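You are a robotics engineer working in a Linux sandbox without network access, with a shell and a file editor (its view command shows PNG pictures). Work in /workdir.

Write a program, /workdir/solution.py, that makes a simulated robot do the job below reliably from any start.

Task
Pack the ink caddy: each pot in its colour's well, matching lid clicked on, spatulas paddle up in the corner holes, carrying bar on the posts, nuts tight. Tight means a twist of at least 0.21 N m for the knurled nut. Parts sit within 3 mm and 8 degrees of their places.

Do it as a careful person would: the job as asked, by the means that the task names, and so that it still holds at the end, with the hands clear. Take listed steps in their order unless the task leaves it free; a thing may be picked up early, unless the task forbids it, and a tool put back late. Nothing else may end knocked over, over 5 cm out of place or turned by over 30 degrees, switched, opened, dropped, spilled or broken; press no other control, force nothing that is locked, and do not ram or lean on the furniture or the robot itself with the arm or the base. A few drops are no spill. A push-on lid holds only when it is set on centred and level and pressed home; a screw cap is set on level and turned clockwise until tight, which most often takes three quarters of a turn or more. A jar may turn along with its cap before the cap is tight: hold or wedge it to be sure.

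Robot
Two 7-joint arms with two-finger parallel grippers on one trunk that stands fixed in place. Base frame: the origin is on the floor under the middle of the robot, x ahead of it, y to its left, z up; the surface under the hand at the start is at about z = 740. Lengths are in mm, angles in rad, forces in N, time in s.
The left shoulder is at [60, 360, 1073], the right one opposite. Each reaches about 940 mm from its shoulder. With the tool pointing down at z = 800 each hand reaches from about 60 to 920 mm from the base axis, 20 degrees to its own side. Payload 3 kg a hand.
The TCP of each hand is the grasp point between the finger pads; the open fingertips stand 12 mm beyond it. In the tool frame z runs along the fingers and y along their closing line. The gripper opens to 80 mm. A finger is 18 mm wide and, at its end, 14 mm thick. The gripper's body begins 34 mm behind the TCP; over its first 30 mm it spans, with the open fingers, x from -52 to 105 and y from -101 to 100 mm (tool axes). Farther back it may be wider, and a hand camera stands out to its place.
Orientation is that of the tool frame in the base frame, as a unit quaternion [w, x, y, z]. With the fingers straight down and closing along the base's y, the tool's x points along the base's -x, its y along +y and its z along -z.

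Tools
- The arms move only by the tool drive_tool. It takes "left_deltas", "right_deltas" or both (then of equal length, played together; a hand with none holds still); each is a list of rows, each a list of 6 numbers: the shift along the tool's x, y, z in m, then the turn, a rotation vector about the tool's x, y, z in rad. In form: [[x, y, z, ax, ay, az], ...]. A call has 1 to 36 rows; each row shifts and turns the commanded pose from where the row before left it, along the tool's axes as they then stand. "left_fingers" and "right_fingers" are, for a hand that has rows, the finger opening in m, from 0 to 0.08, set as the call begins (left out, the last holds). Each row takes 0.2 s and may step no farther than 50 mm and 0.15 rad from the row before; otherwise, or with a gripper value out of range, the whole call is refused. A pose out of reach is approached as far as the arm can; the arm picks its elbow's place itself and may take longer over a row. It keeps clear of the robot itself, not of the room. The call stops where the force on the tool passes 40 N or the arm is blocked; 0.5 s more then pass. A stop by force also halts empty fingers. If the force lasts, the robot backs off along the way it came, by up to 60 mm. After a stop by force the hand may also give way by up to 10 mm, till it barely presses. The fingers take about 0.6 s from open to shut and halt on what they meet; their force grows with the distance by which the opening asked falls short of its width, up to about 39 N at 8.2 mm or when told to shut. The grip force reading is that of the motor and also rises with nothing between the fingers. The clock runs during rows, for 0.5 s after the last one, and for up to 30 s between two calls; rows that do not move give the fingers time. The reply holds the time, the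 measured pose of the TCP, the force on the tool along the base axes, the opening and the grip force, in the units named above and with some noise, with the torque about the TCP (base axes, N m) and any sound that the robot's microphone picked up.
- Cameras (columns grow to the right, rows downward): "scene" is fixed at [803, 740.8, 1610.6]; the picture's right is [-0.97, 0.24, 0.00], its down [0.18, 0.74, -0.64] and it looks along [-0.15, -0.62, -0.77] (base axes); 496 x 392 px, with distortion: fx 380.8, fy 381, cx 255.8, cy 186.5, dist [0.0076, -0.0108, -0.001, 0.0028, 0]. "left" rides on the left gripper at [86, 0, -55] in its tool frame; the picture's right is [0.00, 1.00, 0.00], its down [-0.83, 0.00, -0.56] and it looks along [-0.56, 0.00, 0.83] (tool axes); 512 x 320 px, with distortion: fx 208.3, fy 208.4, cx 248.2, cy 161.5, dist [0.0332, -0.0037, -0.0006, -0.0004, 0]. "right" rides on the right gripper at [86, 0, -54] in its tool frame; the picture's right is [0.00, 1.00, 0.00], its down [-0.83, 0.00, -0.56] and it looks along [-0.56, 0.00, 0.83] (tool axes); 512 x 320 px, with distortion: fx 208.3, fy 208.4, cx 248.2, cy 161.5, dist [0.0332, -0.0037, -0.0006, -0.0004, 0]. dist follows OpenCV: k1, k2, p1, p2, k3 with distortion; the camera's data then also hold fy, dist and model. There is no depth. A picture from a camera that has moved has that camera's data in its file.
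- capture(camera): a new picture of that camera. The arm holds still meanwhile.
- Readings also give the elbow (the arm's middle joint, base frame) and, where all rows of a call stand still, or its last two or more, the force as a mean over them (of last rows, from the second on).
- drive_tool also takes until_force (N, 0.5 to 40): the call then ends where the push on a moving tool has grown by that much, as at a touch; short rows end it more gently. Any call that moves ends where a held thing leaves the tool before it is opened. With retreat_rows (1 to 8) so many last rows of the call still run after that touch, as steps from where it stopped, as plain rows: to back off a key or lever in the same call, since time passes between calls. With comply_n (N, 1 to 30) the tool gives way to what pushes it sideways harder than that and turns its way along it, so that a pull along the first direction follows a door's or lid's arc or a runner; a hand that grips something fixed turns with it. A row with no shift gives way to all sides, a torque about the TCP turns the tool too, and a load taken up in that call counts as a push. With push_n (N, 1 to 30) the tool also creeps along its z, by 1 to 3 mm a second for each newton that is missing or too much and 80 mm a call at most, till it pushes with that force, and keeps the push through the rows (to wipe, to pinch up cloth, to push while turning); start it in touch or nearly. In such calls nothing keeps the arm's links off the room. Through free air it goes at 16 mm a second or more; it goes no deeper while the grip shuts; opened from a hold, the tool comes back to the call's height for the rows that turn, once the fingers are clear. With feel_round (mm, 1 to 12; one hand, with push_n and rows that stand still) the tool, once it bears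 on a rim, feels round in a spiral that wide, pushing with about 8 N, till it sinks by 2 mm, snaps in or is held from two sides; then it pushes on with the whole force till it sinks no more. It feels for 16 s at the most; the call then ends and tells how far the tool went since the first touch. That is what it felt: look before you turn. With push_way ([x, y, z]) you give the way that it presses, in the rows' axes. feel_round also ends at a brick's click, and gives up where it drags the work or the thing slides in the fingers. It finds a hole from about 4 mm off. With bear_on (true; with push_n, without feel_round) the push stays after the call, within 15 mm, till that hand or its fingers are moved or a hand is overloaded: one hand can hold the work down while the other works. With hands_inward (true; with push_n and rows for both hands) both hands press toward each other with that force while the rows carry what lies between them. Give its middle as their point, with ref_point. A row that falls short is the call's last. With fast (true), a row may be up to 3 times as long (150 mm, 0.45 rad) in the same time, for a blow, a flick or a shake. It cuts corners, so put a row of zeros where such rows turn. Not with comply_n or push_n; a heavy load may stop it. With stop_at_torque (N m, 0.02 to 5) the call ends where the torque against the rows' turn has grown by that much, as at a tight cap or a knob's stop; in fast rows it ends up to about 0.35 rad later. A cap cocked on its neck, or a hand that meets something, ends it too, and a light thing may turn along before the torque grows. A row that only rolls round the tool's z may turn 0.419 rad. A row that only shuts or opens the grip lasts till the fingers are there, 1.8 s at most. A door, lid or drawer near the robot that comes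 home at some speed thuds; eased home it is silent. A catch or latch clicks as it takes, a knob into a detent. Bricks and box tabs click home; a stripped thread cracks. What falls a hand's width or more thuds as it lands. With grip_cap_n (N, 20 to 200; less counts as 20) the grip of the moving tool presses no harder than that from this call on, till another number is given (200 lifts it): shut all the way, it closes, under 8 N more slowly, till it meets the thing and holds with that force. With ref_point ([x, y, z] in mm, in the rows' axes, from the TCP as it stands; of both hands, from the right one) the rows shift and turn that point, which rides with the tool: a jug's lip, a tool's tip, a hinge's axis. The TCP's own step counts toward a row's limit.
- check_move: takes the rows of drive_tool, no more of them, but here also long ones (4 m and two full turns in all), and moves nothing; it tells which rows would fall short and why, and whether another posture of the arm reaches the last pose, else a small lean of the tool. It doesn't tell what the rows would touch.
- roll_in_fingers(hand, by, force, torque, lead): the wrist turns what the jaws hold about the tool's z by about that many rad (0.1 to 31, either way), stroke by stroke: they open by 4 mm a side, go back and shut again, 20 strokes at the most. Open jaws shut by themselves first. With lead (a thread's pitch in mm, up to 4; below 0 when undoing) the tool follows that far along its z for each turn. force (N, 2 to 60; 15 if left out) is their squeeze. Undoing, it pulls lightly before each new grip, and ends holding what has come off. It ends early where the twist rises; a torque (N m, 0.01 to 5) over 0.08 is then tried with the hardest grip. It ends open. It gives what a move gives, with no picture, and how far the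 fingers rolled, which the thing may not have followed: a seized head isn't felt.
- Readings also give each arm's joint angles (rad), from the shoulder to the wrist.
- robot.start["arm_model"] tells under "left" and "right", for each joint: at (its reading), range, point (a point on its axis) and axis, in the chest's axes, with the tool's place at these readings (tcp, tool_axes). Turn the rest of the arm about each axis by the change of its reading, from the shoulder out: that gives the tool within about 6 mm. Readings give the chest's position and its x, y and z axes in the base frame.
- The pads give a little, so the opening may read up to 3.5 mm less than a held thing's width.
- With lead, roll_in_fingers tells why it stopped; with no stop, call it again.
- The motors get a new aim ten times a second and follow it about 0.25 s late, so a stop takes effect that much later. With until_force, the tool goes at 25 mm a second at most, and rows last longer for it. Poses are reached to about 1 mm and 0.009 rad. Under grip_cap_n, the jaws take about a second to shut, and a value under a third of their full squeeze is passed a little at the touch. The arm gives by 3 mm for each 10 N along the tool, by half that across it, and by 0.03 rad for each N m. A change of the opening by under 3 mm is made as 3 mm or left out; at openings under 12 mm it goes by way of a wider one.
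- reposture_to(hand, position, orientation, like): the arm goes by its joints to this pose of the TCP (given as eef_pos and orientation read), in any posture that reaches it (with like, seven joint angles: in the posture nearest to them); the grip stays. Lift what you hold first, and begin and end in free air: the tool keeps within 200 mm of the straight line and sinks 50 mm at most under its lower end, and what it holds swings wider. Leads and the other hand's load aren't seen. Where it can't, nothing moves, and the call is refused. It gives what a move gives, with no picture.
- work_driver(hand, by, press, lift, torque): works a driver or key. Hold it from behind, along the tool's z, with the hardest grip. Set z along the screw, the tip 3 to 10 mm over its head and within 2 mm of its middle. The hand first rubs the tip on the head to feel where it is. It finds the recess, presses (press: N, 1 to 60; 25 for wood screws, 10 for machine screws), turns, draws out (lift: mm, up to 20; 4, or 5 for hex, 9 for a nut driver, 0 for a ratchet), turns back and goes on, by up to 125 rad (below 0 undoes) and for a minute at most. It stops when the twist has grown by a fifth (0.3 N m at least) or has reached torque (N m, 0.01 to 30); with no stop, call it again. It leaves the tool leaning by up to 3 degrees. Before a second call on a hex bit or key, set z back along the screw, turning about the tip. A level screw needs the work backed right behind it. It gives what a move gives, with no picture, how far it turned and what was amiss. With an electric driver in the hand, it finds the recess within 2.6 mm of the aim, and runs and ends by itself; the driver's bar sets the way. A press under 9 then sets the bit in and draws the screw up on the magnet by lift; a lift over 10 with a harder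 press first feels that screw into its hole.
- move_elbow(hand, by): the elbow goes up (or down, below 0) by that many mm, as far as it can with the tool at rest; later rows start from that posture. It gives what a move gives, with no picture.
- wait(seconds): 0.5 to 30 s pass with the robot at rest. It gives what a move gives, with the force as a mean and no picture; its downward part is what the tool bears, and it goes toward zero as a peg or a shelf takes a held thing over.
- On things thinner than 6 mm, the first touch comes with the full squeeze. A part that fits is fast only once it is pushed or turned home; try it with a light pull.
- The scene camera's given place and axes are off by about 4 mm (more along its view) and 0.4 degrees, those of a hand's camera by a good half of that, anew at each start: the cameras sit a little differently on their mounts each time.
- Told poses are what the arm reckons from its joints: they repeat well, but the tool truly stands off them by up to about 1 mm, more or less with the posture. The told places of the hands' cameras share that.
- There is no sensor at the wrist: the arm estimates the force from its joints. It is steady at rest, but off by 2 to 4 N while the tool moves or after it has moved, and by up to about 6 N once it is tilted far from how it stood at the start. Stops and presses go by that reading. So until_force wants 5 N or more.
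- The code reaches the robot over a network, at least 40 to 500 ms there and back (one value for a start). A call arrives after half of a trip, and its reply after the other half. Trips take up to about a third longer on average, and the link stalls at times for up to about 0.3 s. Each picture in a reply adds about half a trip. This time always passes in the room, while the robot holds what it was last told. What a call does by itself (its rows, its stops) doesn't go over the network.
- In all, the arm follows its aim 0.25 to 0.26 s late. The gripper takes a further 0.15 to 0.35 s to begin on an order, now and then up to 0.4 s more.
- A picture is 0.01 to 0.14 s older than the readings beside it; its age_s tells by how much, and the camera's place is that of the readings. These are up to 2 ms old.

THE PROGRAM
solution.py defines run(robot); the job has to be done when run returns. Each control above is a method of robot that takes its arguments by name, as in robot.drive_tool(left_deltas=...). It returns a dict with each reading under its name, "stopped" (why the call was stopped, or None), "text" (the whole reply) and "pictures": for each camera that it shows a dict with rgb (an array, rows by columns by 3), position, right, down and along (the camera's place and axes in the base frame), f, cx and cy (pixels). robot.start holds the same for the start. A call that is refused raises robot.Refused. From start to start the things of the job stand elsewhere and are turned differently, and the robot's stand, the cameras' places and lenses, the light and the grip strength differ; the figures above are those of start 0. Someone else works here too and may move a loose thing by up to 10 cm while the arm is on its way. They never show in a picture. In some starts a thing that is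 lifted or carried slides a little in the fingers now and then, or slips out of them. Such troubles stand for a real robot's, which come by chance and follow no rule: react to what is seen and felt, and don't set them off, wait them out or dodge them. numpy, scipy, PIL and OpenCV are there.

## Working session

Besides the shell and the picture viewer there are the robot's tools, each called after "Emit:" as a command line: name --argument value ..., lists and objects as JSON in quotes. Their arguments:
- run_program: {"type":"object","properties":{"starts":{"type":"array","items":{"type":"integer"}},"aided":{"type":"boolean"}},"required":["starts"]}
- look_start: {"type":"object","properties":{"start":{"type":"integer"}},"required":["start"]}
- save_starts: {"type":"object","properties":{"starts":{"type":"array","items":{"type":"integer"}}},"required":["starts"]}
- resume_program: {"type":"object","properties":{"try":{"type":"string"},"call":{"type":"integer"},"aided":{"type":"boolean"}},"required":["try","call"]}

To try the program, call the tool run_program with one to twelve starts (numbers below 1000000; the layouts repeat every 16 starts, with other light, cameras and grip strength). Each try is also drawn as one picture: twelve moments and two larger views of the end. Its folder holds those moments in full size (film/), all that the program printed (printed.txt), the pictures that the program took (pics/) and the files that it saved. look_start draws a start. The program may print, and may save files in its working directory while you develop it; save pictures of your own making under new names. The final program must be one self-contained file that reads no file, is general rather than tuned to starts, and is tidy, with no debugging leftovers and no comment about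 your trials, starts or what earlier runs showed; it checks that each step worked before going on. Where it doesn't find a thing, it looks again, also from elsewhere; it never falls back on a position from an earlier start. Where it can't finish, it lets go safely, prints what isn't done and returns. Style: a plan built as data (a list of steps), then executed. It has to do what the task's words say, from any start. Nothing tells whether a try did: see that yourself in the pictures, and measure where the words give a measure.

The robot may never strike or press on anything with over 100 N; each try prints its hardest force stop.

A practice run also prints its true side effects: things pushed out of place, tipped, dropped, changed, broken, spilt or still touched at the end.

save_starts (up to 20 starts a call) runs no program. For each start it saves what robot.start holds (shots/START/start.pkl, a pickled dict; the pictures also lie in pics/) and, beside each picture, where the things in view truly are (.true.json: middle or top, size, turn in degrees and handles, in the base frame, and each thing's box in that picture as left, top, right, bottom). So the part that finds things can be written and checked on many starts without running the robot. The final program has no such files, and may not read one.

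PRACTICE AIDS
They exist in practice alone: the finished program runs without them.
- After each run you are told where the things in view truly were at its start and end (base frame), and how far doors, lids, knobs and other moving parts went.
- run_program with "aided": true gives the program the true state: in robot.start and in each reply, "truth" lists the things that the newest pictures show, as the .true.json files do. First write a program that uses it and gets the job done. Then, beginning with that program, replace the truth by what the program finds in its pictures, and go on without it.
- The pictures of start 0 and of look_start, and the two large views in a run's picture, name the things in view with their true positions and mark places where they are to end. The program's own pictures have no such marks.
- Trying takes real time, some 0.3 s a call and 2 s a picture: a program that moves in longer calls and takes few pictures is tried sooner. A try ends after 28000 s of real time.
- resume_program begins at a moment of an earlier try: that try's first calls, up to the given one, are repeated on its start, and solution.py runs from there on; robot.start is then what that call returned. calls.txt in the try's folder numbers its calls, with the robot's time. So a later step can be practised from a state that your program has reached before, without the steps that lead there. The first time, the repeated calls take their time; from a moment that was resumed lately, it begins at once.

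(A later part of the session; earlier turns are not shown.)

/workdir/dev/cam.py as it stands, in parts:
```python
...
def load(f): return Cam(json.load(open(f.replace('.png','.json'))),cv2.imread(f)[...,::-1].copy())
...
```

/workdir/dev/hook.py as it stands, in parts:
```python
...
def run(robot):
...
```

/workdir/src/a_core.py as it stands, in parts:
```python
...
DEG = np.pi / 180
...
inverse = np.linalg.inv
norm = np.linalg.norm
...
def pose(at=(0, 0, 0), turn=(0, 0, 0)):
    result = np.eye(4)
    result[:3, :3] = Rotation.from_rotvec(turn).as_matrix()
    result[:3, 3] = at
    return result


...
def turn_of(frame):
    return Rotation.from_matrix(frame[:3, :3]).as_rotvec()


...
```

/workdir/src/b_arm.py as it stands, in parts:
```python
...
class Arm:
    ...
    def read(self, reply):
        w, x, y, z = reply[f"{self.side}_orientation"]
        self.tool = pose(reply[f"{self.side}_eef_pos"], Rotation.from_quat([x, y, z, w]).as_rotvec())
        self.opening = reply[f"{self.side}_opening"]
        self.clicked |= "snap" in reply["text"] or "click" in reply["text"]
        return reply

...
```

Emit:
run_program --starts '[2,6,17,20,25,30]'

```text
start 2: the program ran to its end; ended at 938 s after 715 calls; force stops 0; side effects: none; picture: runs/010_start2/film.png
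truly, at the start (base frame, mm): red ink pot middle [811.0, 285.0, 777.0], turned -90.0 degrees; yellow ink pot middle [603.0, 226.0, 777.0], turned 162.0 degrees; blue ink pot middle [699.0, 360.0, 777.0], turned -91.0 degrees; green ink pot middle [811.0, 370.0, 777.0], turned -90.0 degrees; black ink pot middle [721.0, 285.0, 777.0], turned -90.0 degrees; pink ink pot middle [594.0, 293.0, 777.0], turned -92.0 degrees; pot spatula middle [666.0, 455.0, 810.0], turned -90.0 degrees; pot spatula middle [741.0, 455.0, 810.0], turned -90.0 degrees; pot spatula middle [666.0, -340.0, 810.0], turned -90.0 degrees; pot spatula middle [741.0, -340.0, 810.0], turned -90.0 degrees; carrying bar middle [883.0, 60.0, 765.0], turned -90.0 degrees; red lid middle [631.0, -253.0, 758.0], turned -90.0 degrees; yellow lid middle [861.0, -259.0, 758.0], turned 4.0 degrees; blue lid middle [649.0, -171.0, 758.0], turned 100.0 degrees; green lid middle [721.0, -165.0, 758.0], turned -90.0 degrees; black lid middle [721.0, -253.0, 758.0], turned -90.0 degrees
truly, at the end (base frame, mm): red ink pot middle [794.0, 133.0, 783.0], turned -50.0 degrees; yellow ink pot middle [795.0, 59.0, 783.0], turned 173.0 degrees; blue ink pot middle [795.0, -14.0, 783.0], turned -121.0 degrees; green ink pot middle [516.0, 225.0, 765.0], turned -111.0 degrees; black ink pot middle [513.0, -59.0, 765.0], turned -130.0 degrees; pink ink pot middle [715.0, -14.0, 783.0], turned -142.0 degrees; pot spatula middle [666.0, 455.0, 810.0], turned -90.0 degrees; pot spatula middle [741.0, 455.0, 810.0], turned -90.0 degrees; pot spatula middle [666.0, -340.0, 810.0], turned -90.0 degrees; pot spatula middle [741.0, -340.0, 810.0], turned -90.0 degrees; carrying bar middle [732.0, 87.0, 781.0], turned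 -78.0 degrees; red lid middle [631.0, -253.0, 758.0], turned -90.0 degrees; yellow lid middle [861.0, -259.0, 758.0], turned 3.0 degrees; blue lid middle [649.0, -171.0, 758.0], turned 100.0 degrees; green lid middle [721.0, -165.0, 758.0], turned -90.0 degrees; black lid middle [721.0, -253.0, 758.0], turned -90.0 degrees
Giving up: the black pot does not go into its place
Giving up: the green pot does not go into its place
Not done: black pot, green pot, green lid, red lid, black lid, yellow lid, pink lid, blue lid, spatula, spatula, spatula, spatula, carrying bar, nut, nut
real 1280 cpu 106 troubles 13

start 6: the program ran to its end; ended at 1360 s after 656 calls; force stops 1, the hardest at 44 N; side effects: none; picture: runs/010_start6/film.png
truly, at the start (base frame, mm): red ink pot middle [698.0, 273.0, 777.0], turned 48.0 degrees; yellow ink pot middle [531.0, 235.0, 777.0], turned -90.0 degrees; blue ink pot middle [510.0, 135.0, 777.0], turned 81.0 degrees; green ink pot middle [614.0, 322.0, 777.0], turned -136.0 degrees; black ink pot middle [621.0, 235.0, 777.0], turned -90.0 degrees; pink ink pot middle [531.0, 320.0, 777.0], turned -90.0 degrees; pot spatula middle [566.0, 405.0, 810.0], turned -90.0 degrees; pot spatula middle [641.0, 405.0, 810.0], turned -90.0 degrees; pot spatula middle [566.0, -390.0, 810.0], turned -90.0 degrees; pot spatula middle [641.0, -390.0, 810.0], turned -90.0 degrees; carrying bar middle [783.0, 10.0, 765.0], turned -90.0 degrees; red lid middle [501.0, -303.0, 758.0], turned -120.0 degrees; yellow lid middle [711.0, -303.0, 758.0], turned -90.0 degrees; blue lid middle [500.0, -197.0, 758.0], turned 101.0 degrees; green lid middle [621.0, -215.0, 758.0], turned -90.0 degrees; black lid middle [595.0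, -304.0, 758.0], turned 89.0 degrees
truly, at the end (base frame, mm): red ink pot middle [694.0, 84.0, 783.0], turned -1.0 degrees; yellow ink pot middle [695.0, 10.0, 783.0], turned -100.0 degrees; blue ink pot middle [695.0, -64.0, 783.0], turned 72.0 degrees; green ink pot middle [614.0, 84.0, 783.0], turned -146.0 degrees; black ink pot middle [614.0, 11.0, 783.0], turned -110.0 degrees; pink ink pot middle [615.0, -64.0, 783.0], turned -111.0 degrees; pot spatula middle [588.0, 146.0, 816.0], turned -91.0 degrees; pot spatula middle [712.0, 146.0, 816.0], turned -90.0 degrees; pot spatula middle [589.0, -125.0, 816.0], turned -90.0 degrees; pot spatula middle [713.0, -125.0, 816.0], turned -90.0 degrees; carrying bar middle [650.0, 9.0, 849.0], turned -90.0 degrees; red lid middle [694.0, 84.0, 806.0], turned -60.0 degrees; yellow lid middle [695.0, 10.0, 806.0], turned -79.0 degrees; blue lid middle [695.0, -64.0, 806.0], turned 141.0 degrees; green lid middle [614.0, 84.0, 806.0], turned -71.0 degrees; black lid middle [614.0, 11.0, 806.0], turned 99.0 degrees
The caddy is packed.
real 1846 cpu 60 troubles 3

start 17: the program ran to its end; ended at 1212 s after 587 calls; force stops 1, the hardest at 40 N; side effects: none; picture: runs/010_start17/film.png
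truly, at the start (base frame, mm): red ink pot middle [557.0, 210.0, 777.0], turned -78.0 degrees; yellow ink pot middle [581.0, 335.0, 777.0], turned -90.0 degrees; blue ink pot middle [826.0, 401.0, 777.0], turned 105.0 degrees; green ink pot middle [741.0, 416.0, 777.0], turned -5.0 degrees; black ink pot middle [648.0, 314.0, 777.0], turned -2.0 degrees; pink ink pot middle [584.0, 409.0, 777.0], turned 11.0 degrees; pot spatula middle [616.0, 505.0, 810.0], turned -90.0 degrees; pot spatula middle [691.0, 505.0, 810.0], turned -90.0 degrees; pot spatula middle [616.0, -290.0, 810.0], turned -90.0 degrees; pot spatula middle [691.0, -290.0, 810.0], turned -90.0 degrees; carrying bar middle [833.0, 110.0, 765.0], turned -90.0 degrees; red lid middle [558.0, -197.0, 758.0], turned -173.0 degrees; yellow lid middle [761.0, -203.0, 758.0], turned -90.0 degrees; blue lid middle [581.0, -115.0, 758.0], turned -90.0 degrees; green lid middle [671.0, -115.0, 758.0], turned -90.0 degrees; black lid middle [671.0, -203.0, 758.0], turned -90.0 degrees
truly, at the end (base frame, mm): red ink pot middle [745.0, 184.0, 783.0], turned -88.0 degrees; yellow ink pot middle [745.0, 109.0, 783.0], turned -110.0 degrees; blue ink pot middle [746.0, 36.0, 783.0], turned 76.0 degrees; green ink pot middle [665.0, 184.0, 783.0], turned -6.0 degrees; black ink pot middle [665.0, 111.0, 783.0], turned -21.0 degrees; pink ink pot middle [666.0, 36.0, 783.0], turned -19.0 degrees; pot spatula middle [638.0, 246.0, 816.0], turned -90.0 degrees; pot spatula middle [762.0, 246.0, 816.0], turned -90.0 degrees; pot spatula middle [638.0, -26.0, 816.0], turned -90.0 degrees; pot spatula middle [762.0, -25.0, 816.0], turned -90.0 degrees; carrying bar middle [701.0, 110.0, 849.0], turned -90.0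 degrees; red lid middle [745.0, 184.0, 806.0], turned 177.0 degrees; yellow lid middle [745.0, 109.0, 806.0], turned -10.0 degrees; blue lid middle [746.0, 36.0, 806.0], turned -21.0 degrees; green lid middle [665.0, 184.0, 806.0], turned -30.0 degrees; black lid middle [665.0, 111.0, 806.0], turned -81.0 degrees
The caddy is packed.
real 1669 cpu 58 troubles 2

start 20: the program ran to its end; ended at 1125 s after 395 calls; force stops 0; side effects: none; picture: runs/010_start20/film.png
truly, at the start (base frame, mm): red ink pot middle [811.0, 335.0, 777.0], turned -90.0 degrees; yellow ink pot middle [631.0, 335.0, 777.0], turned -90.0 degrees; blue ink pot middle [721.0, 420.0, 777.0], turned -90.0 degrees; green ink pot middle [837.0, 408.0, 777.0], turned 120.0 degrees; black ink pot middle [727.0, 344.0, 777.0], turned 92.0 degrees; pink ink pot middle [581.0, 417.0, 777.0], turned 47.0 degrees; pot spatula middle [666.0, 505.0, 810.0], turned -90.0 degrees; pot spatula middle [741.0, 505.0, 810.0], turned -90.0 degrees; pot spatula middle [666.0, -290.0, 810.0], turned -90.0 degrees; pot spatula middle [741.0, -290.0, 810.0], turned -90.0 degrees; carrying bar middle [883.0, 110.0, 765.0], turned -90.0 degrees; red lid middle [631.0, -203.0, 758.0], turned -90.0 degrees; yellow lid middle [867.0, -218.0, 758.0], turned 50.0 degrees; blue lid middle [631.0, -115.0, 758.0], turned -90.0 degrees; green lid middle [721.0, -115.0, 758.0], turned -90.0 degrees; black lid middle [721.0, -203.0, 758.0], turned -90.0 degrees
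truly, at the end (base frame, mm): red ink pot middle [796.0, 184.0, 783.0], turned -81.0 degrees; yellow ink pot middle [795.0, 110.0, 783.0], turned -71.0 degrees; blue ink pot middle [795.0, 36.0, 783.0], turned 121.0 degrees; green ink pot middle [716.0, 185.0, 783.0], turned 130.0 degrees; black ink pot middle [715.0, 111.0, 783.0], turned 71.0 degrees; pink ink pot middle [714.0, 38.0, 783.0], turned 17.0 degrees; pot spatula middle [689.0, 246.0, 816.0], turned -91.0 degrees; pot spatula middle [812.0, 246.0, 816.0], turned -90.0 degrees; pot spatula middle [687.0, -25.0, 816.0], turned -90.0 degrees; pot spatula middle [812.0, -25.0, 816.0], turned -70.0 degrees; carrying bar middle [751.0, 110.0, 849.0], turned -90.0 degrees; red lid middle [796.0, 184.0, 806.0], turned 0.0 degrees; yellow lid middle [795.0, 110.0, 806.0], turned 149.0 degrees; blue lid middle [795.0, 36.0, 806.0], turned -110.0 degrees; green lid middle [716.0, 185.0, 806.0], turned -60.0 degrees; black lid middle [715.0, 111.0, 806.0], turned 11.0 degrees
The caddy is packed.
real 1522 cpu 58 troubles 0

start 25: the program ran to its end; ended at 1223 s after 431 calls; force stops 0; side effects: none; picture: runs/010_start25/film.png
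truly, at the start (base frame, mm): red ink pot middle [747.0, 243.0, 777.0], turned -117.0 degrees; yellow ink pot middle [568.0, 223.0, 777.0], turned -55.0 degrees; blue ink pot middle [671.0, 320.0, 777.0], turned -90.0 degrees; green ink pot middle [774.0, 319.0, 777.0], turned -157.0 degrees; black ink pot middle [671.0, 235.0, 777.0], turned -90.0 degrees; pink ink pot middle [553.0, 332.0, 777.0], turned 66.0 degrees; pot spatula middle [616.0, 405.0, 810.0], turned -90.0 degrees; pot spatula middle [691.0, 405.0, 810.0], turned -90.0 degrees; pot spatula middle [616.0, -390.0, 810.0], turned -90.0 degrees; pot spatula middle [691.0, -390.0, 810.0], turned -90.0 degrees; carrying bar middle [833.0, 10.0, 765.0], turned -90.0 degrees; red lid middle [532.0, -258.0, 758.0], turned -99.0 degrees; yellow lid middle [825.0, -307.0, 758.0], turned -65.0 degrees; blue lid middle [534.0, -169.0, 758.0], turned 167.0 degrees; green lid middle [671.0, -215.0, 758.0], turned -90.0 degrees; black lid middle [671.0, -303.0, 758.0], turned -90.0 degrees
truly, at the end (base frame, mm): red ink pot middle [745.0, 84.0, 783.0], turned -98.0 degrees; yellow ink pot middle [746.0, 10.0, 783.0], turned -96.0 degrees; blue ink pot middle [746.0, -63.0, 783.0], turned 120.0 degrees; green ink pot middle [665.0, 84.0, 783.0], turned -176.0 degrees; black ink pot middle [665.0, 10.0, 783.0], turned -108.0 degrees; pink ink pot middle [665.0, -63.0, 783.0], turned 36.0 degrees; pot spatula middle [638.0, 145.0, 816.0], turned -90.0 degrees; pot spatula middle [762.0, 146.0, 816.0], turned -90.0 degrees; pot spatula middle [638.0, -127.0, 816.0], turned -90.0 degrees; pot spatula middle [762.0, -126.0, 816.0], turned -90.0 degrees; carrying bar middle [701.0, 11.0, 849.0], turned -90.0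 degrees; red lid middle [745.0, 84.0, 806.0], turned -140.0 degrees; yellow lid middle [746.0, 10.0, 806.0], turned -16.0 degrees; blue lid middle [746.0, -63.0, 806.0], turned 166.0 degrees; green lid middle [665.0, 84.0, 806.0], turned -70.0 degrees; black lid middle [665.0, 10.0, 806.0], turned -91.0 degrees
The caddy is packed.
real 1652 cpu 65 troubles 2

start 30: the program ran to its end; ended at 1186 s after 527 calls; force stops 0; side effects: none; picture: runs/010_start30/film.png
truly, at the start (base frame, mm): red ink pot middle [761.0, 385.0, 777.0], turned -90.0 degrees; yellow ink pot middle [549.0, 319.0, 777.0], turned 154.0 degrees; blue ink pot middle [671.0, 470.0, 777.0], turned -90.0 degrees; green ink pot middle [744.0, 485.0, 777.0], turned 138.0 degrees; black ink pot middle [649.0, 398.0, 777.0], turned 20.0 degrees; pink ink pot middle [543.0, 443.0, 777.0], turned -179.0 degrees; pot spatula middle [616.0, 555.0, 810.0], turned -90.0 degrees; pot spatula middle [691.0, 555.0, 810.0], turned -90.0 degrees; pot spatula middle [616.0, -240.0, 810.0], turned -90.0 degrees; pot spatula middle [691.0, -240.0, 810.0], turned -90.0 degrees; carrying bar middle [833.0, 160.0, 765.0], turned -90.0 degrees; red lid middle [531.0, -132.0, 758.0], turned -93.0 degrees; yellow lid middle [765.0, -165.0, 758.0], turned 108.0 degrees; blue lid middle [559.0, -27.0, 758.0], turned -132.0 degrees; green lid middle [671.0, -65.0, 758.0], turned -90.0 degrees; black lid middle [671.0, -153.0, 758.0], turned -90.0 degrees
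truly, at the end (base frame, mm): red ink pot middle [746.0, 233.0, 783.0], turned -170.0 degrees; yellow ink pot middle [746.0, 161.0, 783.0], turned 115.0 degrees; blue ink pot middle [745.0, 86.0, 783.0], turned -112.0 degrees; green ink pot middle [667.0, 234.0, 783.0], turned 138.0 degrees; black ink pot middle [666.0, 160.0, 783.0], turned 0.0 degrees; pink ink pot middle [665.0, 87.0, 783.0], turned 152.0 degrees; pot spatula middle [640.0, 296.0, 816.0], turned -91.0 degrees; pot spatula middle [763.0, 296.0, 816.0], turned -90.0 degrees; pot spatula middle [640.0, 25.0, 816.0], turned -89.0 degrees; pot spatula middle [764.0, 24.0, 816.0], turned -90.0 degrees; carrying bar middle [702.0, 160.0, 849.0], turned -90.0 degrees; red lid middle [746.0, 233.0, 806.0], turned -127.0 degrees; yellow lid middle [746.0, 161.0, 806.0], turned 147.0 degrees; blue lid middle [745.0, 86.0, 806.0], turned -153.0 degrees; green lid middle [667.0, 234.0, 806.0], turned -70.0 degrees; black lid middle [666.0, 160.0, 806.0], turned -100.0 degrees
Giving up: the nut cannot be fetched
Not done: nut
real 1430 cpu 81 troubles 13
```

```bash
cd /workdir; cat > dev/tr.sh <<'E'
#!/bin/bash
# tr.sh run... : troubles with their step
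for r in "$@"; do echo "=== $r"; grep -n '^!!\|^==' runs/$r/trace.txt | cut -c1-100 | awk '/!!/{if(p!="")print p; p=""; print; next}{p=$0}' | head -${N:-40}; done
E
chmod +x dev/tr.sh; dev/tr.sh 010_start{2,6,17,25,30}; grep -h 'grip ' runs/010_start*/trace.txt | wc -l
```

```text
=== 010_start2
57:== seat carrying bar [883.8 59.0 759.8 y-0.2 t0.1]
68:!! TROUBLE the left arm was stopped: stopped in row 14 (left hand): the held thing left the tool;
71:!! LOST carrying bar [649.5 59.5 878.5 y0.0 t8.3]
74:== lay_aside carrying bar None
121:!! TROUBLE the carrying bar is not found
125:== lay_aside carrying bar None
172:!! TROUBLE the carrying bar is not found
176:== lay_aside carrying bar None
223:!! TROUBLE the carrying bar is not found
348:== seat black pot [723.2 284.6 751.4 y0.0 t0.0]
421:!! TROUBLE the black pot does not go into its place
458:== seat green pot [812.9 370.4 751.3 y0.0 t0.0]
532:!! TROUBLE the green pot does not go into its place
548:== seat black pot [514.3 -58.7 739.7 y0.0 t0.0]
627:!! TROUBLE the black pot does not go into its place
643:== seat green pot [516.5 225.4 739.7 y0.0 t0.0]
723:!! TROUBLE the green pot does not go into its place
739:== seat black pot [514.2 -59.1 739.7 y0.0 t0.0]
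819:!! TROUBLE the black pot does not go into its place
835:== seat green pot [516.4 224.8 739.7 y0.0 t0.0]
913:!! TROUBLE the green pot does not go into its place
929:== seat black pot [514.6 -59.9 739.7 y0.0 t0.0]
1007:!! TROUBLE the black pot does not go into its place
1021:== seat green pot [516.5 224.6 739.7 y0.0 t0.0]
1099:!! TROUBLE the green pot does not go into its place
=== 010_start6
427:== click_on blue lid [500.1 -196.1 751.7 y0.0 t0.0]
508:!! TROUBLE the blue lid does not go into its place
524:== click_on blue lid [583.0 -215.9 751.8 y0.0 t0.0]
607:!! TROUBLE the blue lid does not go into its place
912:== screw_on nut [446.7 54.4 740.0 y0.0 t0.0]
922:!! TROUBLE the fingers missed the nut
=== 010_start17
378:== click_on yellow lid [760.6 -203.6 751.7 y0.0 t0.0]
453:!! TROUBLE the yellow lid does not go into its place
644:== seat spatula [617.3 -288.5 751.9 y-0.5 t0.3]
729:!! TROUBLE the spatula does not go into its place
=== 010_start25
159:== seat black pot [671.2 235.1 752.1 y0.0 t0.0]
167:!! TROUBLE the fingers missed the black pot
171:== seat red pot [747.3 243.1 752.4 y0.0 t0.0]
177:!! LOST black pot [670.7 235.4 751.9 y0.0 t0.0]
=== 010_start30
58:== seat carrying bar [834.8 159.3 760.0 y-0.0 t1.3]
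69:!! TROUBLE the carrying bar is not seen in the fingers
75:!! TROUBLE the carrying bar is not seen in the fingers
78:!! LOST carrying bar [377.3 221.7 742.3 y-0.2 t0.2]
605:== screw_on nut [518.5 45.9 743.5 y176.8 t21.6]
614:!! TROUBLE the hand met something above the nut
618:== screw_on nut [519.7 44.5 743.6 y177.6 t23.5]
627:!! TROUBLE the hand met something above the nut
631:== screw_on nut [519.5 44.2 743.6 y177.8 t23.5]
662:!! TROUBLE the nut does not come tight
666:== screw_on nut [702.0 23.7 862.5 y-170.1 t0.0]
670:!! LOST nut [702.0 23.7 862.5 y-170.1 t0.0]
707:!! LOST nut [620.0 -232.8 755.7 y-124.6 t23.9]
746:!! LOST nut [619.3 -233.0 755.6 y-118.5 t22.9]
784:!! LOST nut [619.8 -232.9 755.7 y-121.5 t23.6]
825:!! LOST nut [620.8 -234.8 755.5 y-139.6 t21.0]
839:!! LOST nut [681.0 -240.9 755.8 y-2.0 t24.7]
840:!! TROUBLE the nut cannot be fetched
339
```

```bash
cd /workdir && f(){ sed -n "$2p" runs/010_start$1/trace.txt | sed 's/^ *//; s/stopped in row \([0-9]*\) ([a-z]* hand): the force on the tool changed by as much as was asked/TOUCH\1/; s/\[ */[/g; s/  */ /g' | cut -c1-${3:-230}; }; f 2 57,74 330; echo; f 30 58,80; echo; f 25 159,172; echo; f 6 427,460
```

```text
== seat carrying bar [883.8 59.0 759.8 y-0.2 t0.1]
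#31 t84 l n24 [883.9 185.0 840.6 y-91.1 t17.7] F[1.6, 0.9, 1.5] o45.9 fingers=0.046 
#32 capture left
measure carrying bar [883.0 59.0 759.8 y-0.3 t0.1] d[-0.7 -0. -0. ] s0.75 n131
pick carrying bar left cost 51.3 [883.6 183.0 776.4 y-91.4 t17.8]
#33 t85 l n1 [882.5 182.9 826.4 y-91.1 t17.7] F[0.6, -0.4, -1.4] o38.1 fingers=0.038 
#34 t86 l n1 [883.5 182.2 826.7 y-91.6 t17.7] F[3.0, -1.8, 1.0] o38.1 
#35 t87 l n1 [883.8 183.3 826.1 y-91.6 t18.2] F[1.1, -0.3, -0.2] o38.1 
#36 t90 l n13 [883.7 184.1 778.6 y-91.7 t17.7] F[4.3, 1.6, 2.3] o38.1 force=7 
#37 t91 l n1 [883.5 184.0 778.9 y-91.7 t17.8] F[2.0, -0.5, 4.4] o24.1 fingers=0 
#38 t95 l n27 [647.3 184.3 897.7 y-90.9 t11.8] F[1.1, -0.8, -0.4] o0.0 stopped in row 14 (left hand): the held thing left the tool; the commanded pose is now the measured one
!! TROUBLE the left arm was stopped: stopped in row 14 (left hand): the held thing left the tool; the commanded pose is now the measured one
recover
#39 t95 l n1 [647.3 184.4 897.8 y-90.9 t11.8] F[2.2, -1.2, -1.9] o0.0 
!! LOST carrying bar [649.5 59.5 878.5 y0.0 t8.3]
#40 t97 l n1 [647.3 184.3 897.7 y-90.9 t11.8] F[2.1, -1.1, -1.9] o12.9 fingers=0.013 
#41 t98 l n1 [647.1 184.6 912.3 y-91.0 t11.7] F[1.5, -0.2, 0.3] o12.9 
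== lay_aside carrying bar None

== seat carrying bar [834.8 159.3 760.0 y-0.0 t1.3]
#31 t86 l n25 [833.5 221.2 837.3 y-89.8 t0.2] F[-0.4, 1.7, 0.5] o45.9 fingers=0.046 
#32 capture left
measure carrying bar [834.9 160.6 760.1 y-0.1 t1.2] d[0.1 1.3 0. ] s0.71 n121
pick carrying bar left cost 17.3 [834.7 222.6 772.1 y-90.1 t0.0]
#33 t87 l n1 [834.7 222.8 823.0 y-89.8 t0.2] F[-1.7, -1.4, 1.2] o38.1 fingers=0.038 
#34 t88 l n1 [834.8 222.7 822.1 y-90.4 t0.3] F[0.5, -0.5, -0.5] o38.1 
#35 t91 l n13 [834.6 221.9 770.8 y-90.4 t0.3] F[0.9, 0.5, 0.9] o38.1 force=7 
#36 t93 l n1 [834.7 222.0 771.0 y-90.3 t0.3] F[1.0, 0.6, 0.9] o23.3 fingers=0 
#37 t99 l n26 [376.8 222.8 764.9 y-90.5 t1.6] F[0.1, -0.9, 1.1] o23.3 
#38 capture left
!! TROUBLE the carrying bar is not seen in the fingers
grip carrying bar d[-0. 0. 0.] r[0. 0. 0.] foot[-61.5 0.2 10.8] s 0.19 0.27 0.30 0.28 47
recover
#39 t100 l n1 [377.0 223.0 765.2 y-90.5 t1.6] F[0.4, -0.7, 0.7] o23.3 
#40 t103 l n7 [377.2 282.8 763.0 y-90.6 t1.1] F[-0.2, 0.4, 0.3] o23.3 
#41 capture left
!! TROUBLE the carrying bar is not seen in the fingers
grip carrying bar d[-0. 0. 0.] r[0. 0. 0.] foot[-61.5 0.2 10.8] s 0.21 0.26 0.30 0.30 50
#42 t105 l n7 [377.8 283.2 753.1 y-90.5 t1.2] F[-3.0, -0.7, 0.3] o23.3 force=7 TOUCH5
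!! LOST carrying bar [377.3 221.7 742.3 y-0.2 t0.2]
#43 t106 l n1 [377.4 282.4 753.4 y-90.5 t1.1] F[0.3, -0.2, -0.3] o36.3 fingers=0.0363 
#44 t108 l n8 [377.4 282.7 911.8 y-90.6 t1.0] F[-1.6, 0.4, -1.0] o36.3 

== seat black pot [671.2 235.1 752.1 y0.0 t0.0]
#95 t225 l n14 [670.3 235.7 858.3 y170.1 t0.3] F[0.0, -2.8, 2.0] o69.9 fingers=0.07 
#96 capture left
measure black pot [670.7 235.4 751.9 y0.0 t0.0] d[-0.5 0.3 -0.2] s0.69 n144
pick black pot left cost 0.2 [670.7 235.4 792.9 y170.0 t0.0]
#97 t228 l n1 [670.1 235.2 843.0 y170.1 t0.2] F[-2.2, 0.2, 0.0] o61.8 fingers=0.062 
#98 t231 l n13 [670.0 235.1 792.6 y170.1 t0.2] F[-0.2, 0.2, 0.4] o61.8 force=7 
#99 t233 l n1 [669.9 235.1 792.7 y170.1 t0.2] F[-0.5, 0.3, 0.4] o0.0 fingers=0 
!! TROUBLE the fingers missed the black pot
recover
#100 t234 l n1 [669.9 235.1 792.7 y170.1 t0.2] F[-0.4, 0.5, 0.6] o13.0 fingers=0.013 
#101 t237 l n6 [669.0 235.7 911.8 y170.1 t0.1] F[-0.6, -0.8, -1.1] o13.0 
== seat red pot [747.3 243.1 752.4 y0.0 t0.0]
#102 t239 l n7 [747.9 242.5 859.3 y179.8 t0.3] F[0.3, 0.2, 0.1] o69.6 fingers=0.07 

== click_on blue lid [500.1 -196.1 751.7 y0.0 t0.0]
#268 t504 r n11 [499.2 -195.6 831.7 y50.2 t0.2] F[0.1, 0.4, 0.4] o76.0 fingers=0.076 
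#269 capture right
measure blue lid [500.7 -196.1 751.6 y0.0 t0.0] d[0.6 0. -0.2] s0.75 n67
pick blue lid right cost 5.4 [500.7 -196.1 766.6 y50.0 t0.0]
#270 t506 r n1 [499.9 -195.0 816.8 y49.5 t0.3] F[-0.1, 1.4, 0.7] o68.0 fingers=0.068 
#271 t507 r n1 [501.6 -196.2 816.8 y50.1 t0.2] F[-0.2, 1.4, 0.7] o68.0 
#272 t508 r n1 [500.0 -196.0 816.4 y50.2 t0.3] F[1.2, 0.3, 1.1] o68.0 
#273 t511 r n13 [500.3 -195.8 766.1 y50.2 t0.2] F[1.1, 0.2, 1.6] o68.0 force=7 
#274 t513 r n1 [500.3 -195.9 766.1 y50.2 t0.2] F[1.0, 0.5, 1.5] o52.5 fingers=0 
#275 t518 r n18 [696.3 -62.4 833.9 y90.3 t0.1] F[0.0, 0.5, 1.0] o52.5 
#276 capture right
grip blue lid d[-0.3 0.4 -0.4] r[-0. -0.2 -0. ] foot[-0.5 0.4 14.2] s 0.62 0.64 0.50 0.47 46
caddy True [651.8 11.2 752.4 y0.3 t0.0] s0.73 n235
#277 t519 r n1 [694.9 -61.6 835.7 y90.3 t0.5] F[0.3, 0.0, -0.2] o52.5 
#278 t520 r n1 [696.2 -62.9 834.4 y90.6 t0.1] F[0.9, 0.3, 0.6] o52.5 
#279 t521 r n1 [696.2 -63.4 836.1 y90.2 t0.2] F[-0.1, 1.1, 0.3] o52.5 
#280 t524 r n11 [696.5 -63.1 822.3 y90.3 t0.2] F[0.4, 1.7, 0.0] o52.5 force=7 TOUCH8
#281 capture right
grip blue lid d[-0.2 0.2 -0. ] r[0. -0.2 -0. ] foot[-0.7 0.6 14.2] s 0.65 0.66 0.49 0.64 43
#282 t525 r n1 [694.7 -62.9 835.4 y90.2 t0.2] F[0.7, 0.9, -0.5] o52.5 
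#283 capture right
grip blue lid d[-0. -0. 0.1] r[0.1 0.1 0. ] foot[-0.7 0.6 14.3] s 0.65 0.65 0.33 0.58 45
caddy True [652.0 11.3 752.6 y0.3 t0.0] s0.72 n239
#284 t527 r n1 [694.9 -61.9 834.8 y90.3 t0.5] F[1.1, 0.8, 0.1] o52.5 
#285 t528 r n1 [697.1 -63.8 835.3 y90.1 t0.4] F[0.7, 0.6, 0.4] o52.5 
#286 t529 r n1 [696.5 -62.4 835.8 y90.6 t0.4] F[0.5, 1.1, -1.0] o52.5 
#287 t531 r n11 [696.7 -61.9 822.2 y90.6 t0.4] F[0.7, -0.2, 1.6] o52.5 force=7 TOUCH7
#288 capture right
grip blue lid d[-0.1 0. -0. ] r[0. -0.3 0. ] foot[-0.9 0.6 14.2] s 0.63 0.63 0.63 0.59 33
#289 t532 r n1 [694.6 -62.2 835.7 y90.6 t0.4] F[0.7, 0.8, -0.7] o52.5 
#290 capture right
grip blue lid d[-0. 0. 0.1] r[0. 0.2 0. ] foot[-0.8 0.6 14.3] s 0.68 0.68 0.42 0.41 46
caddy True [652.0 11.3 752.5 y0.3 t0.0] s0.72 n240
```

```bash
cd /workdir && cat > dev/t_cmd.py <<'E'
exec(open('dev/lab.py').read())
np.set_printoptions(precision=1)
log=pickle.load(open(f'runs/{sys.argv[1]}/log.pkl','rb')); lo,hi=int(sys.argv[2]),int(sys.argv[3])
def meas(r,h):
    w,x,y,z=r[h+'_orientation']; return pose(r[h+'_eef_pos'],Rotation.from_quat([x,y,z,w]).as_rotvec())
cmd={h:meas(log[0][2],h) for h in('left','right')}; last=dict(cmd)
for i,(n,kw,r) in enumerate(log):
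    if n!='drive_tool': continue
    h='left' if 'left_deltas' in kw else 'right'; c0=cmd[h]
    for row in kw[h+'_deltas']: cmd[h]=cmd[h]@pose(np.array(row[:3])*1000,row[3:])
    m=meas(r,h)
    if lo<=i<=hi: print(i,h[0],len(kw[h+'_deltas']),'dcmd',(cmd[h]-c0)[:3,3],'dmeas',(m-last[h])[:3,3],'err',(m-cmd[h])[:3,3],turn_of(m@inverse(cmd[h]))/DEG,'STOP' if r['stopped'] else '')
    if r['stopped']: cmd[h]=m
    last[h]=m
E
python3 dev/t_cmd.py 010_start6 28 62 | sed 's/\[ */[/g; s/  */ /g'
```

```text
29 l 8 dcmd [-189.5 -221.3 -8.9] dmeas [-190.4 -221. -9.5] err [0.3 0.4 0. ] [-0.1 -0.1 -0.1] 
31 l 23 dcmd [322.5 -33.6 -165.7] dmeas [322.7 -35. -164.9] err [0.5 -1. 0.8] [-0.2 -0.1 -0.4] 
33 l 1 dcmd [-0.5 -1.8 -14.5] dmeas [-0.6 -1.2 -14.4] err [0.4 -0.4 1. ] [0.2 0.1 -0.3] 
34 l 1 dcmd [-0.5 -1.2 -0.8] dmeas [-0.6 -1. -0.9] err [0.4 -0.2 0.9] [0.1 0. -0.2] 
35 l 13 dcmd [0. -0.1 -49.9] dmeas [0.1 -0.3 -50.6] err [0.4 -0.4 0.2] [0.1 0. -0.2] 
36 l 1 dcmd [0. 0. 0.] dmeas [0.1 0.2 0.2] err [0.5 -0.2 0.4] [0.1 0. -0.2] 
37 l 27 dcmd [-471.8 -1.3 -8.3] dmeas [-472.3 0.5 -8.8] err [0.1 1.6 -0.1] [-0. 0. -0.4] 
39 l 1 dcmd [1.1 -0.3 1.4] dmeas [1.2 -0.5 1.2] err [0.2 1.4 -0.3] [-0.2 0.1 -0.4] 
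40 l 1 dcmd [-0.5 -0.3 -0.5] dmeas [-0.6 -0.1 0. ] err [0.1 1.6 0.2] [-0.4 0.1 -0.5] 
41 l 1 dcmd [0.1 -0.2 -0.5] dmeas [0.2 0.1 -1.6] err [0.2 1.9 -0.9] [0.1 -0.1 -0.4] 
42 l 8 dcmd [-0. -0. -20.] dmeas [-0.1 0. -10.2] err [0.2 2. 8.9] [-0.2 0.1 -0.5] STOP
43 l 1 dcmd [0. 0. 0.] dmeas [0. -0.1 -0.1] err [0. -0.1 -0.1] [0.2 0. -0. ] 
44 l 4 dcmd [-0. 0.2 65. ] dmeas [0.1 0.1 64.8] err [0.1 -0.2 -0.3] [0.2 0. -0. ] 
46 l 14 dcmd [198.7 64.2 41.6] dmeas [198. 64.4 42.5] err [-0.6 0. 0.6] [0.3 -0.1 0.1] 
48 l 1 dcmd [0.7 -1.4 -16.3] dmeas [1. -1.6 -16.3] err [-0.3 -0.2 0.6] [0.4 -0.1 0.2] 
49 l 13 dcmd [-0. -0.3 -50.1] dmeas [0.2 0.3 -50.3] err [-0.1 0.5 0.4] [0.4 -0.1 0.2] 
50 l 1 dcmd [0. 0. 0.] dmeas [-0.1 0. 0.1] err [-0.2 0.5 0.5] [0.5 -0.1 0.2] 
51 l 11 dcmd [183.5 -199.5 37.1] dmeas [184.2 -198.3 36.3] err [0.5 1.6 -0.4] [0.3 -0.2 0.4] 
53 l 1 dcmd [0.9 -0.1 0.3] dmeas [1. -0.5 -0.2] err [0.6 1.3 -0.8] [0.5 -0.3 0.2] 
54 l 1 dcmd [-1. -0.5 0.4] dmeas [-0.5 0. 1.3] err [1. 1.7 0.1] [0. -0. 0.] 
55 l 1 dcmd [-0.5 -0.5 -0.9] dmeas [-0.7 -1.1 -1.6] err [0.8 1.1 -0.6] [0.2 -0.1 0.4] 
56 l 14 dcmd [-0. -0.1 -38. ] dmeas [0.1 0.2 -29.5] err [0.9 1.5 7.9] [0.1 -0.2 0.4] STOP
57 l 1 dcmd [0. 0. 0.] dmeas [0. 0. 0.] err [0. 0. 0.] [-0. -0. 0.] 
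58 l 4 dcmd [-0. -0. 65.] dmeas [-0.2 -0.1 64.9] err [-0.2 -0.1 -0.1] [-0. -0. 0.] 
60 l 18 dcmd [-163.4 386. -5.8] dmeas [-162.1 386.4 -4.9] err [1.1 0.3 0.8] [0.1 0.1 -0.1] 
62 l 1 dcmd [-1.4 -1.5 -16.4] dmeas [-1.6 -1.5 -15.7] err [0.9 0.3 1.5] [0.2 0. -0.2] 
```

```bash
cd /workdir && cat > dev/t_cmd2.py <<'E'
exec(open('dev/lab.py').read())
def meas(r,h):
    w,x,y,z=r[h+'_orientation']; return pose(r[h+'_eef_pos'],Rotation.from_quat([x,y,z,w]).as_rotvec())
G={}
for run in glob.glob('runs/010_*'):
    log=pickle.load(open(run+'/log.pkl','rb')); last={h:meas(log[0][2],h) for h in('left','right')}; prev=None; ps=False
    for i,(n,kw,r) in enumerate(log):
        if n=='roll_in_fingers': last[kw['hand']]=meas(r,kw['hand']); prev=None; ps=True
        if n!='drive_tool': continue
        h='left' if 'left_deltas' in kw else 'right'; c=last[h]
        for row in kw[h+'_deltas']: c=c@pose(np.array(row[:3])*1000,row[3:])
        m=meas(r,h); d=np.r_[(m-c)[:3,3],turn_of(m@inverse(c))/DEG]; L=norm((c-last[h])[:3,3]); N=len(kw[h+'_deltas'])
        k=('force-stop' if r['stopped'] else 'force') if 'until_force' in kw else 'still' if L<1e-6 else 'tiny' if L<1 else 'small' if L<4 else 'mid' if L<70 else 'long'
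        if ps: k+='/after stop'
        if not r['stopped'] or 'until_force' in kw: G.setdefault(k,[]).append(d)
        if prev is not None and k in('tiny','small') and prev[0] in('tiny','small'): G.setdefault('pairs',[]).append(np.r_[d,prev[1]])
        if prev is not None and k[:5]=='force' and prev[0] in('tiny','small'): G.setdefault('pairs2',[]).append(np.r_[d,prev[1]])
        prev=(k,d); last[h]=m; ps=bool(r['stopped'])
for k,v in sorted(G.items()):
    v=np.array(v)
    if k[:5]=='pairs': print(k,len(v),np.array([np.corrcoef(v[:,j],v[:,6+j])[0,1] for j in range(6)]))
    else: print(k,len(v),'med',np.median(v,axis=0),'sd',1.48*np.median(abs(v-np.median(v,axis=0)),axis=0))
E
python3 dev/t_cmd2.py | sed 's/\[ */[/g; s/  */ /g'; python3 - <<'E'
import pickle
log=pickle.load(open('/workdir/runs/010_start6/log.pkl','rb'))
for i in range(275,281):
    n,kw,r=log[i]
    if n=='drive_tool': print(i,[round(x*1000,1) for x in kw['right_deltas'][-1]],r['right_joint angles'],r['right_eef_pos'],r['right_orientation'])
E
```

```text
force 122 med [0. -0. -0.08 0. -0. -0. ] sd [0.44 0.44 0.52 0. 0. 0. ]
force-stop 256 med [0.3 -0.1 13.95 -0. -0. 0. ] sd [0.44 0.44 9.4 0.04 0.05 0. ]
long 401 med [-0.06 -0.01 -0.06 -0. -0. 0.01] sd [0.74 0.65 0.78 0.19 0.2 0.21]
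long/after stop 1 med [0.19 -0.36 1.21 -0.24 -0.08 0.04] sd [0. 0. 0. 0. 0. 0.]
mid 354 med [-0.04 0.05 0. -0. -0. -0. ] sd [0.39 0.43 0.44 0.1 0.1 0.09]
mid/after stop 87 med [-0.5 -0.16 -0.56 -0. 0.02 0. ] sd [0.59 0.65 0.43 0.1 0.11 0.08]
pairs 605 [-0.45 -0.45 -0.44 -0.43 -0.42 -0.37]
pairs2 303 [-0.43 -0.38 -0.04 -0.37 -0.35 -0.25]
small 518 med [0.03 -0.06 -0.03 0. 0. 0. ] sd [0.43 0.46 0.48 0.17 0.17 0.15]
small/after stop 44 med [-0.6 0.09 -0.37 -0.03 -0.03 0. ] sd [0.39 0.5 0.25 0.08 0.08 0.06]
still 144 med [0. 0. 0.1 0. -0. 0. ] sd [0.15 0.15 0.15 0. 0. 0. ]
still/after stop 123 med [0. 0. 0. -0. -0. 0.] sd [0. 0. 0. 0. 0. 0.]
tiny 443 med [-0.01 0.02 0.02 -0. -0. -0.01] sd [0.45 0.43 0.44 0.18 0.17 0.18]
tiny/after stop 4 med [-0.57 0.24 -0.15 -0.05 -0.07 0.01] sd [0.23 0.3 0.14 0.07 0.08 0.03]
275 [0.0, -0.0, 15.0, 0.0, 0.0, -0.0] [0.12, 0.81, 0.384, 1.55, -0.367, 0.853, -0.934] [696.3, -62.4, 833.9] [-0.001, 0.709, -0.705, 0.0]
277 [-0.3, 1.6, -0.8, 1.8, 3.6, -1.2] [0.127, 0.803, 0.38, 1.555, -0.374, 0.855, -0.927] [694.9, -61.6, 835.7] [0.001, 0.709, -0.705, 0.004]
278 [1.4, -1.6, 0.6, -4.2, -4.9, -1.6] [0.119, 0.81, 0.386, 1.55, -0.368, 0.855, -0.942] [696.2, -62.9, 834.4] [0.0, 0.711, -0.703, -0.001]
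279 [0.1, -0.3, -0.8, 1.4, 3.6, 4.1] [0.119, 0.806, 0.386, 1.553, -0.365, 0.855, -0.935] [696.2, -63.4, 836.1] [-0.001, 0.708, -0.706, -0.001]
280 [0.0, 0.0, 1.4, -0.0, 0.0, 0.0] [0.126, 0.831, 0.377, 1.546, -0.372, 0.838, -0.932] [696.5, -63.1, 822.3] [-0.001, 0.709, -0.705, -0.001]
```

```bash
cd /workdir && cat > dev/stats.py <<'E'
import sys,re,glob
for run in sys.argv[1:]:
    out=[]; n=0
    for l in open(f'runs/{run}/trace.txt'):
        if l.startswith('=='): w=l.split(); name=w[2][:3]+(w[3][0] if w[3][0].isalpha() else ''); n=0
        if 'pick ' in l: n=0
        if 'force=7' in l or 'feel' in l or 'round=' in l: n+=1
        if 'inserted' in l: out.append(f"{name}{n-1 if n>2 else ''}"+('' if max(abs(float(x)) for x in re.findall(r'-?\d+\.\d*',l))<1.6 else re.sub(r' +',' ',l[12:-1])))
        if 'TROUBLE' in l: out.append(f"{name}!{n-1}")
    print(run,' '.join(out))
E
python3 dev/stats.py 010_start{6,17,20,25,30}; cat > dev/f.sh <<'E'
#!/bin/bash
sed -n "$2p" runs/$1/trace.txt | sed 's/^ *//; s/stopped in row \([0-9]*\) ([a-z]* hand): the force on the tool changed by as much as was asked/TOUCH\1/; s/\[ */[/g; s/  */ /g' | cut -c1-${3:-230}
E
chmod +x dev/f.sh; dev/f.sh 010_start17 644,729 | grep -v ' n1 \|capture' | head -32;  dev/f.sh 010_start30 605,668 260| grep -v ' n1 .*o[0-9.]* $\|capture'
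```

```text
010_start6 carb blup pinp yelp blap redp grep grel redl blal yell4[ 0.4 -1.8 -1.1] pinl3 blul!6 blul7 blul!6 blul7 blul5 spa4 spa5 spa spa carb nut!0 nut nut
010_start17 carb blup pinp yelp blap redp grep grel redl3 blal4 yell!6 yell7[ 0.1 -0.4 2.6] pinl blul5 yell2 spa spa!6 spa7[ 0.3 -0.5 3.7] spa spa spa carb nut nut
010_start20 carb blup pinp2 yelp blap redp grep grel redl blal yell yell pinl blul spa spa spa spa carb nut2 nut
010_start25 carb blup pinp yelp blap!0 redp grep blap grel redl blal yell pinl blul5[1.9 1.4 0. ] spa spa spa spa carb nut nut nut
010_start30 carb!0 carb!0 carb blup pinp yelp blap redp grep grel redl blal yell pinl blul spa spa spa[ 0.7 -0.1 -1.8] spa carb2 nut nut!0 nut!0 nut[1.6 1.1 1.5] nut!1 nut!-1
== seat spatula [617.3 -288.5 751.9 y-0.5 t0.3]
#425 t643 r n8 [617.0 -288.7 913.7 y-0.3 t0.1] F[0.6, -0.4, -0.3] o40.2 fingers=0.04 stops so far: 1, the hardest at 40 N
measure spatula [619.4 -289.3 751.9 y-1.3 t1.3] d[2.1 -0.7 -0. ] s0.70 n98
pick spatula right cost 0.6 [617.3 -289.2 847.8 y-1.3 t0.0]
#428 t647 r n13 [617.9 -288.8 847.1 y-1.4 t0.2] F[-0.6, -1.9, -0.4] o32.0 force=7 stops so far: 1, the hardest at 40 N
#430 t652 r n13 [641.4 -24.5 883.1 y-0.2 t1.3] F[-0.3, -1.6, -1.2] o17.9 stops so far: 1, the hardest at 40 N
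grip spatula d[-4.1 0.4 0.6] r[-0.3 3.6 -0.1] foot[1. 0.8 95.7] s 0.58 0.67 0.36 0.61 52
caddy True [703.3 110.8 752.2 y-0.3 t0.0] s0.71 n239
grip spatula d[5.9 0.5 -4.3] r[0.2 -2.3 0.1] foot[3. 1.1 91.3] s 0.68 0.76 0.68 0.64 52
caddy True [703.1 110.8 752.0 y-0.2 t0.0] s0.73 n273
grip spatula d[0. 0.2 0. ] r[0.2 -0. 0.1] foot[3. 1.1 91.4] s 0.79 0.79 0.63 0.67 49
caddy True [703.1 110.9 752.2 y-0.2 t0.0] s0.71 n250
#441 t661 r n14 [642.7 -25.8 869.6 y-0.2 t0.2] F[-2.0, -0.9, 0.0] o17.9 force=7 stops so far: 1, the hardest at 40 N TOUCH6
grip spatula d[0. 0.1 -0. ] r[0.1 0.2 0. ] foot[3.3 1.1 91.4] s 0.81 0.81 0.75 0.70 49
grip spatula d[0. 0. -0.] r[0. 0.1 0. ] foot[3.5 1.1 91.4] s 0.81 0.81 0.70 0.67 50
caddy True [703.0 111.0 752.3 y-0.2 t0.0] s0.72 n254
#447 t666 r n14 [642.9 -26.6 870.3 y-0.2 t0.8] F[-0.8, -0.7, -0.6] o17.9 force=7 stops so far: 1, the hardest at 40 N TOUCH6
grip spatula d[0. 0. -0.] r[0. 0. 0.] foot[3.5 1.1 91.3] s 0.81 0.81 0.76 0.71 49
grip spatula d[0. 0. -0.] r[0. 0. 0.] foot[3.6 1.1 91.3] s 0.80 0.81 0.69 0.71 49
caddy True [703.1 111.1 752.3 y-0.2 t0.0] s0.72 n248
#455 t673 r n14 [642.4 -25.3 869.3 y-0.2 t0.8] F[-0.6, -0.4, -0.9] o17.9 force=7 stops so far: 1, the hardest at 40 N TOUCH7
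grip spatula d[0. 0. 0.] r[0. -0. -0.] foot[3.6 1.1 91.3] s 0.81 0.81 0.71 0.70 43
grip spatula d[0. 0. -0.] r[-0. 0. -0.] foot[3.7 1.1 91.3] s 0.82 0.82 0.71 0.68 52
caddy True [703.2 110.9 752.2 y-0.2 t0.0] s0.72 n240
#464 t680 r n14 [645.2 -26.3 870.6 y-0.2 t0.8] F[-1.2, -0.8, 0.3] o17.9 force=7 stops so far: 1, the hardest at 40 N TOUCH6
grip spatula d[0. -0. -0.] r[-0. 0.1 -0. ] foot[3.8 1.1 91.3] s 0.82 0.81 0.66 0.71 52
grip spatula d[0. -0. 0.] r[-0. -0. -0.] foot[3.7 1.2 91.3] s 0.81 0.81 0.71 0.63 51
caddy True [703.2 110.9 752.3 y-0.2 t0.0] s0.71 n251
#472 t687 r n14 [644.7 -25.4 871.0 y-0.2 t0.8] F[-0.3, -1.1, 0.3] o17.9 force=7 stops so far: 1, the hardest at 40 N TOUCH6
grip spatula d[0. -0. -0.] r[0. 0. -0.] foot[3.8 1.1 91.3] s 0.82 0.82 0.69 0.72 49
grip spatula d[0. 0. 0.] r[-0. -0. -0.] foot[3.8 1.2 91.3] s 0.81 0.81 0.71 0.67 52
caddy True [703.1 111.1 752.2 y-0.2 t0.0] s0.72 n251
== screw_on nut [518.5 45.9 743.5 y176.8 t21.6]
#368 t839 l n18 [514.1 45.4 818.1 y176.8 t24.0] F[-1.0, -0.4, -0.5] o51.4 fingers=0.051 
measure nut [519.7 44.5 743.6 y177.6 t23.5] d[1.2 -1.4 0.1] s0.63 n71
pick nut left cost 31.4 [515.5 44.7 752.1 y177.6 t24.0]
#370 t841 l n1 [514.0 43.8 802.0 y177.3 t23.9] F[-1.1, 0.0, -0.8] o43.3 fingers=0.043 
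#373 t846 l n13 [515.8 45.7 761.2 y177.8 t23.9] F[-1.7, 2.3, 3.0] o43.3 force=7 TOUCH12
!! TROUBLE the hand met something above the nut
recover
#374 t847 l n1 [515.8 45.7 761.3 y177.8 t23.9] F[-0.9, 1.6, 2.7] o56.2 fingers=0.0563 
#375 t849 l n8 [515.0 46.4 912.1 y177.8 t23.9] F[-0.7, -0.2, -0.2] o56.2 
== screw_on nut [519.7 44.5 743.6 y177.6 t23.5]
#376 t852 l n5 [516.4 44.1 816.9 y177.8 t24.0] F[-0.6, 0.5, 0.6] o51.4 fingers=0.051 
measure nut [519.5 44.2 743.6 y177.8 t23.5] d[-0.1 -0.2 -0. ] s0.64 n71
pick nut left cost 31.0 [515.4 44.4 752.1 y177.8 t24.0]
#378 t853 l n1 [513.5 43.6 803.0 y177.3 t23.9] F[-0.2, -0.1, 1.1] o43.3 fingers=0.043 
#381 t858 l n13 [514.7 43.3 761.0 y177.7 t23.9] F[-1.8, 0.1, 2.1] o43.3 force=7 TOUCH12
!! TROUBLE the hand met something above the nut
recover
#382 t860 l n1 [514.7 43.3 761.1 y177.7 t23.9] F[-1.8, -0.2, 1.3] o56.2 fingers=0.0563 
#383 t862 l n8 [514.4 44.2 911.6 y177.7 t23.9] F[-2.1, 1.1, -2.6] o56.2 
== screw_on nut [519.5 44.2 743.6 y177.8 t23.5]
#384 t864 l n5 [515.3 43.9 817.1 y178.2 t24.0] F[-0.5, 1.1, 2.0] o51.4 fingers=0.051 
measure nut [519.6 44.2 743.6 y178.7 t23.6] d[0. -0. -0.] s0.65 n71
pick nut left cost 30.1 [515.3 44.3 763.6 y178.7 t24.0]
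#386 t866 l n1 [514.1 44.3 813.3 y178.7 t23.9] F[0.1, 0.2, 0.3] o43.3 fingers=0.043 
#389 t871 l n13 [515.4 44.7 763.6 y178.7 t23.9] F[-1.5, 0.7, -0.1] o43.3 force=7 
#390 t872 l n1 [515.4 44.6 763.7 y178.7 t23.9] F[-1.9, 0.8, -0.4] o27.4 fingers=0 
#391 t876 l n16 [705.8 25.4 897.1 y-170.0 t0.3] F[-0.6, 0.1, -0.9] o27.4 
grip nut d[-3.8 0.6 0.9] r[-0.1 -2.4 -0.4] foot[-9. 0.7 20.8] s 0.59 0.69 0.68 0.60 52
caddy True [702.3 159.7 751.5 y-0.1 t0.0] s0.61 n194
#396 t882 l n9 [710.3 25.8 885.5 y-170.9 t2.7] F[-2.7, -1.3, 0.2] o27.4 force=7 TOUCH8
grip nut d[0.1 0.1 -0.1] r[0. -0.4 -0.1] foot[-9.1 0.7 20.6] s 0.62 0.61 0.64 0.55 48
inserted d[1.6 1.1 1.5]
#398 t903 l n0 [710.5 26.0 883.2 y-31.1 t2.7] F[-2.2, 1.0, 0.7] o0.0 by=12.5 force=15 torque=0.3 lead=1.25 heard: thud fingers rolled: 0.698 strokes: 1 stopped: the grip shut on nothing
#399 t905 l n0 [710.5 26.0 883.2 y-31.1 t2.7] F[-2.1, 1.0, 0.7] o0.0 by=12.5 force=15 torque=0.3 lead=1.25 fingers rolled: 0.0 strokes: 0 stopped: the jaws are shut, and hold nothing
#400 t907 l n0 [710.5 26.0 883.2 y-31.1 t2.7] F[-2.0, 1.0, 0.7] o0.0 by=12.5 force=15 torque=0.3 lead=1.25 fingers rolled: 0.0 strokes: 0 stopped: the jaws are shut, and hold nothing
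#401 t909 l n0 [710.5 26.0 883.2 y-31.1 t2.7] F[-2.1, 0.9, 0.6] o0.0 by=12.5 force=15 torque=0.3 lead=1.25 fingers rolled: 0.0 strokes: 0 stopped: the jaws are shut, and hold nothing
#402 t912 l n0 [710.5 26.0 883.2 y-31.1 t2.7] F[-2.1, 0.9, 0.7] o0.0 by=12.5 force=15 torque=0.3 lead=1.25 fingers rolled: 0.0 strokes: 0 stopped: the jaws are shut, and hold nothing
#403 t914 l n0 [710.5 26.0 883.2 y-31.1 t2.7] F[-2.2, 1.0, 0.7] o0.0 by=12.5 force=15 torque=0.3 lead=1.25 fingers rolled: 0.0 strokes: 0 stopped: the jaws are shut, and hold nothing
#404 t916 l n0 [710.5 25.9 883.2 y-31.1 t2.7] F[-2.2, 1.0, 0.7] o0.0 by=12.5 force=15 torque=0.3 lead=1.25 fingers rolled: 0.0 strokes: 0 stopped: the jaws are shut, and hold nothing
#405 t918 l n0 [710.5 25.9 883.2 y-31.1 t2.7] F[-2.3, 1.0, 0.7] o0.0 by=12.5 force=15 torque=0.3 lead=1.25 fingers rolled: 0.0 strokes: 0 stopped: the jaws are shut, and hold nothing
#406 t919 l n1 [710.5 26.0 883.2 y-31.1 t2.7] F[-2.2, 0.9, 0.7] o38.9 fingers=0.039 
#407 t921 l n4 [710.9 26.8 947.9 y-31.1 t2.7] F[-2.1, 0.0, -0.3] o38.9 
!! TROUBLE the nut does not come tight
recover
#408 t922 l n1 [710.8 26.8 947.7 y-31.1 t2.7] F[-2.0, 0.2, -0.3] o52.2 fingers=0.0519 
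== screw_on nut [702.0 23.7 862.5 y-170.1 t0.0]
#410 t925 l n1 [701.8 22.7 943.2 y-30.0 t0.1] F[-0.2, 0.8, 0.2] o52.2 fingers=0.051 
```

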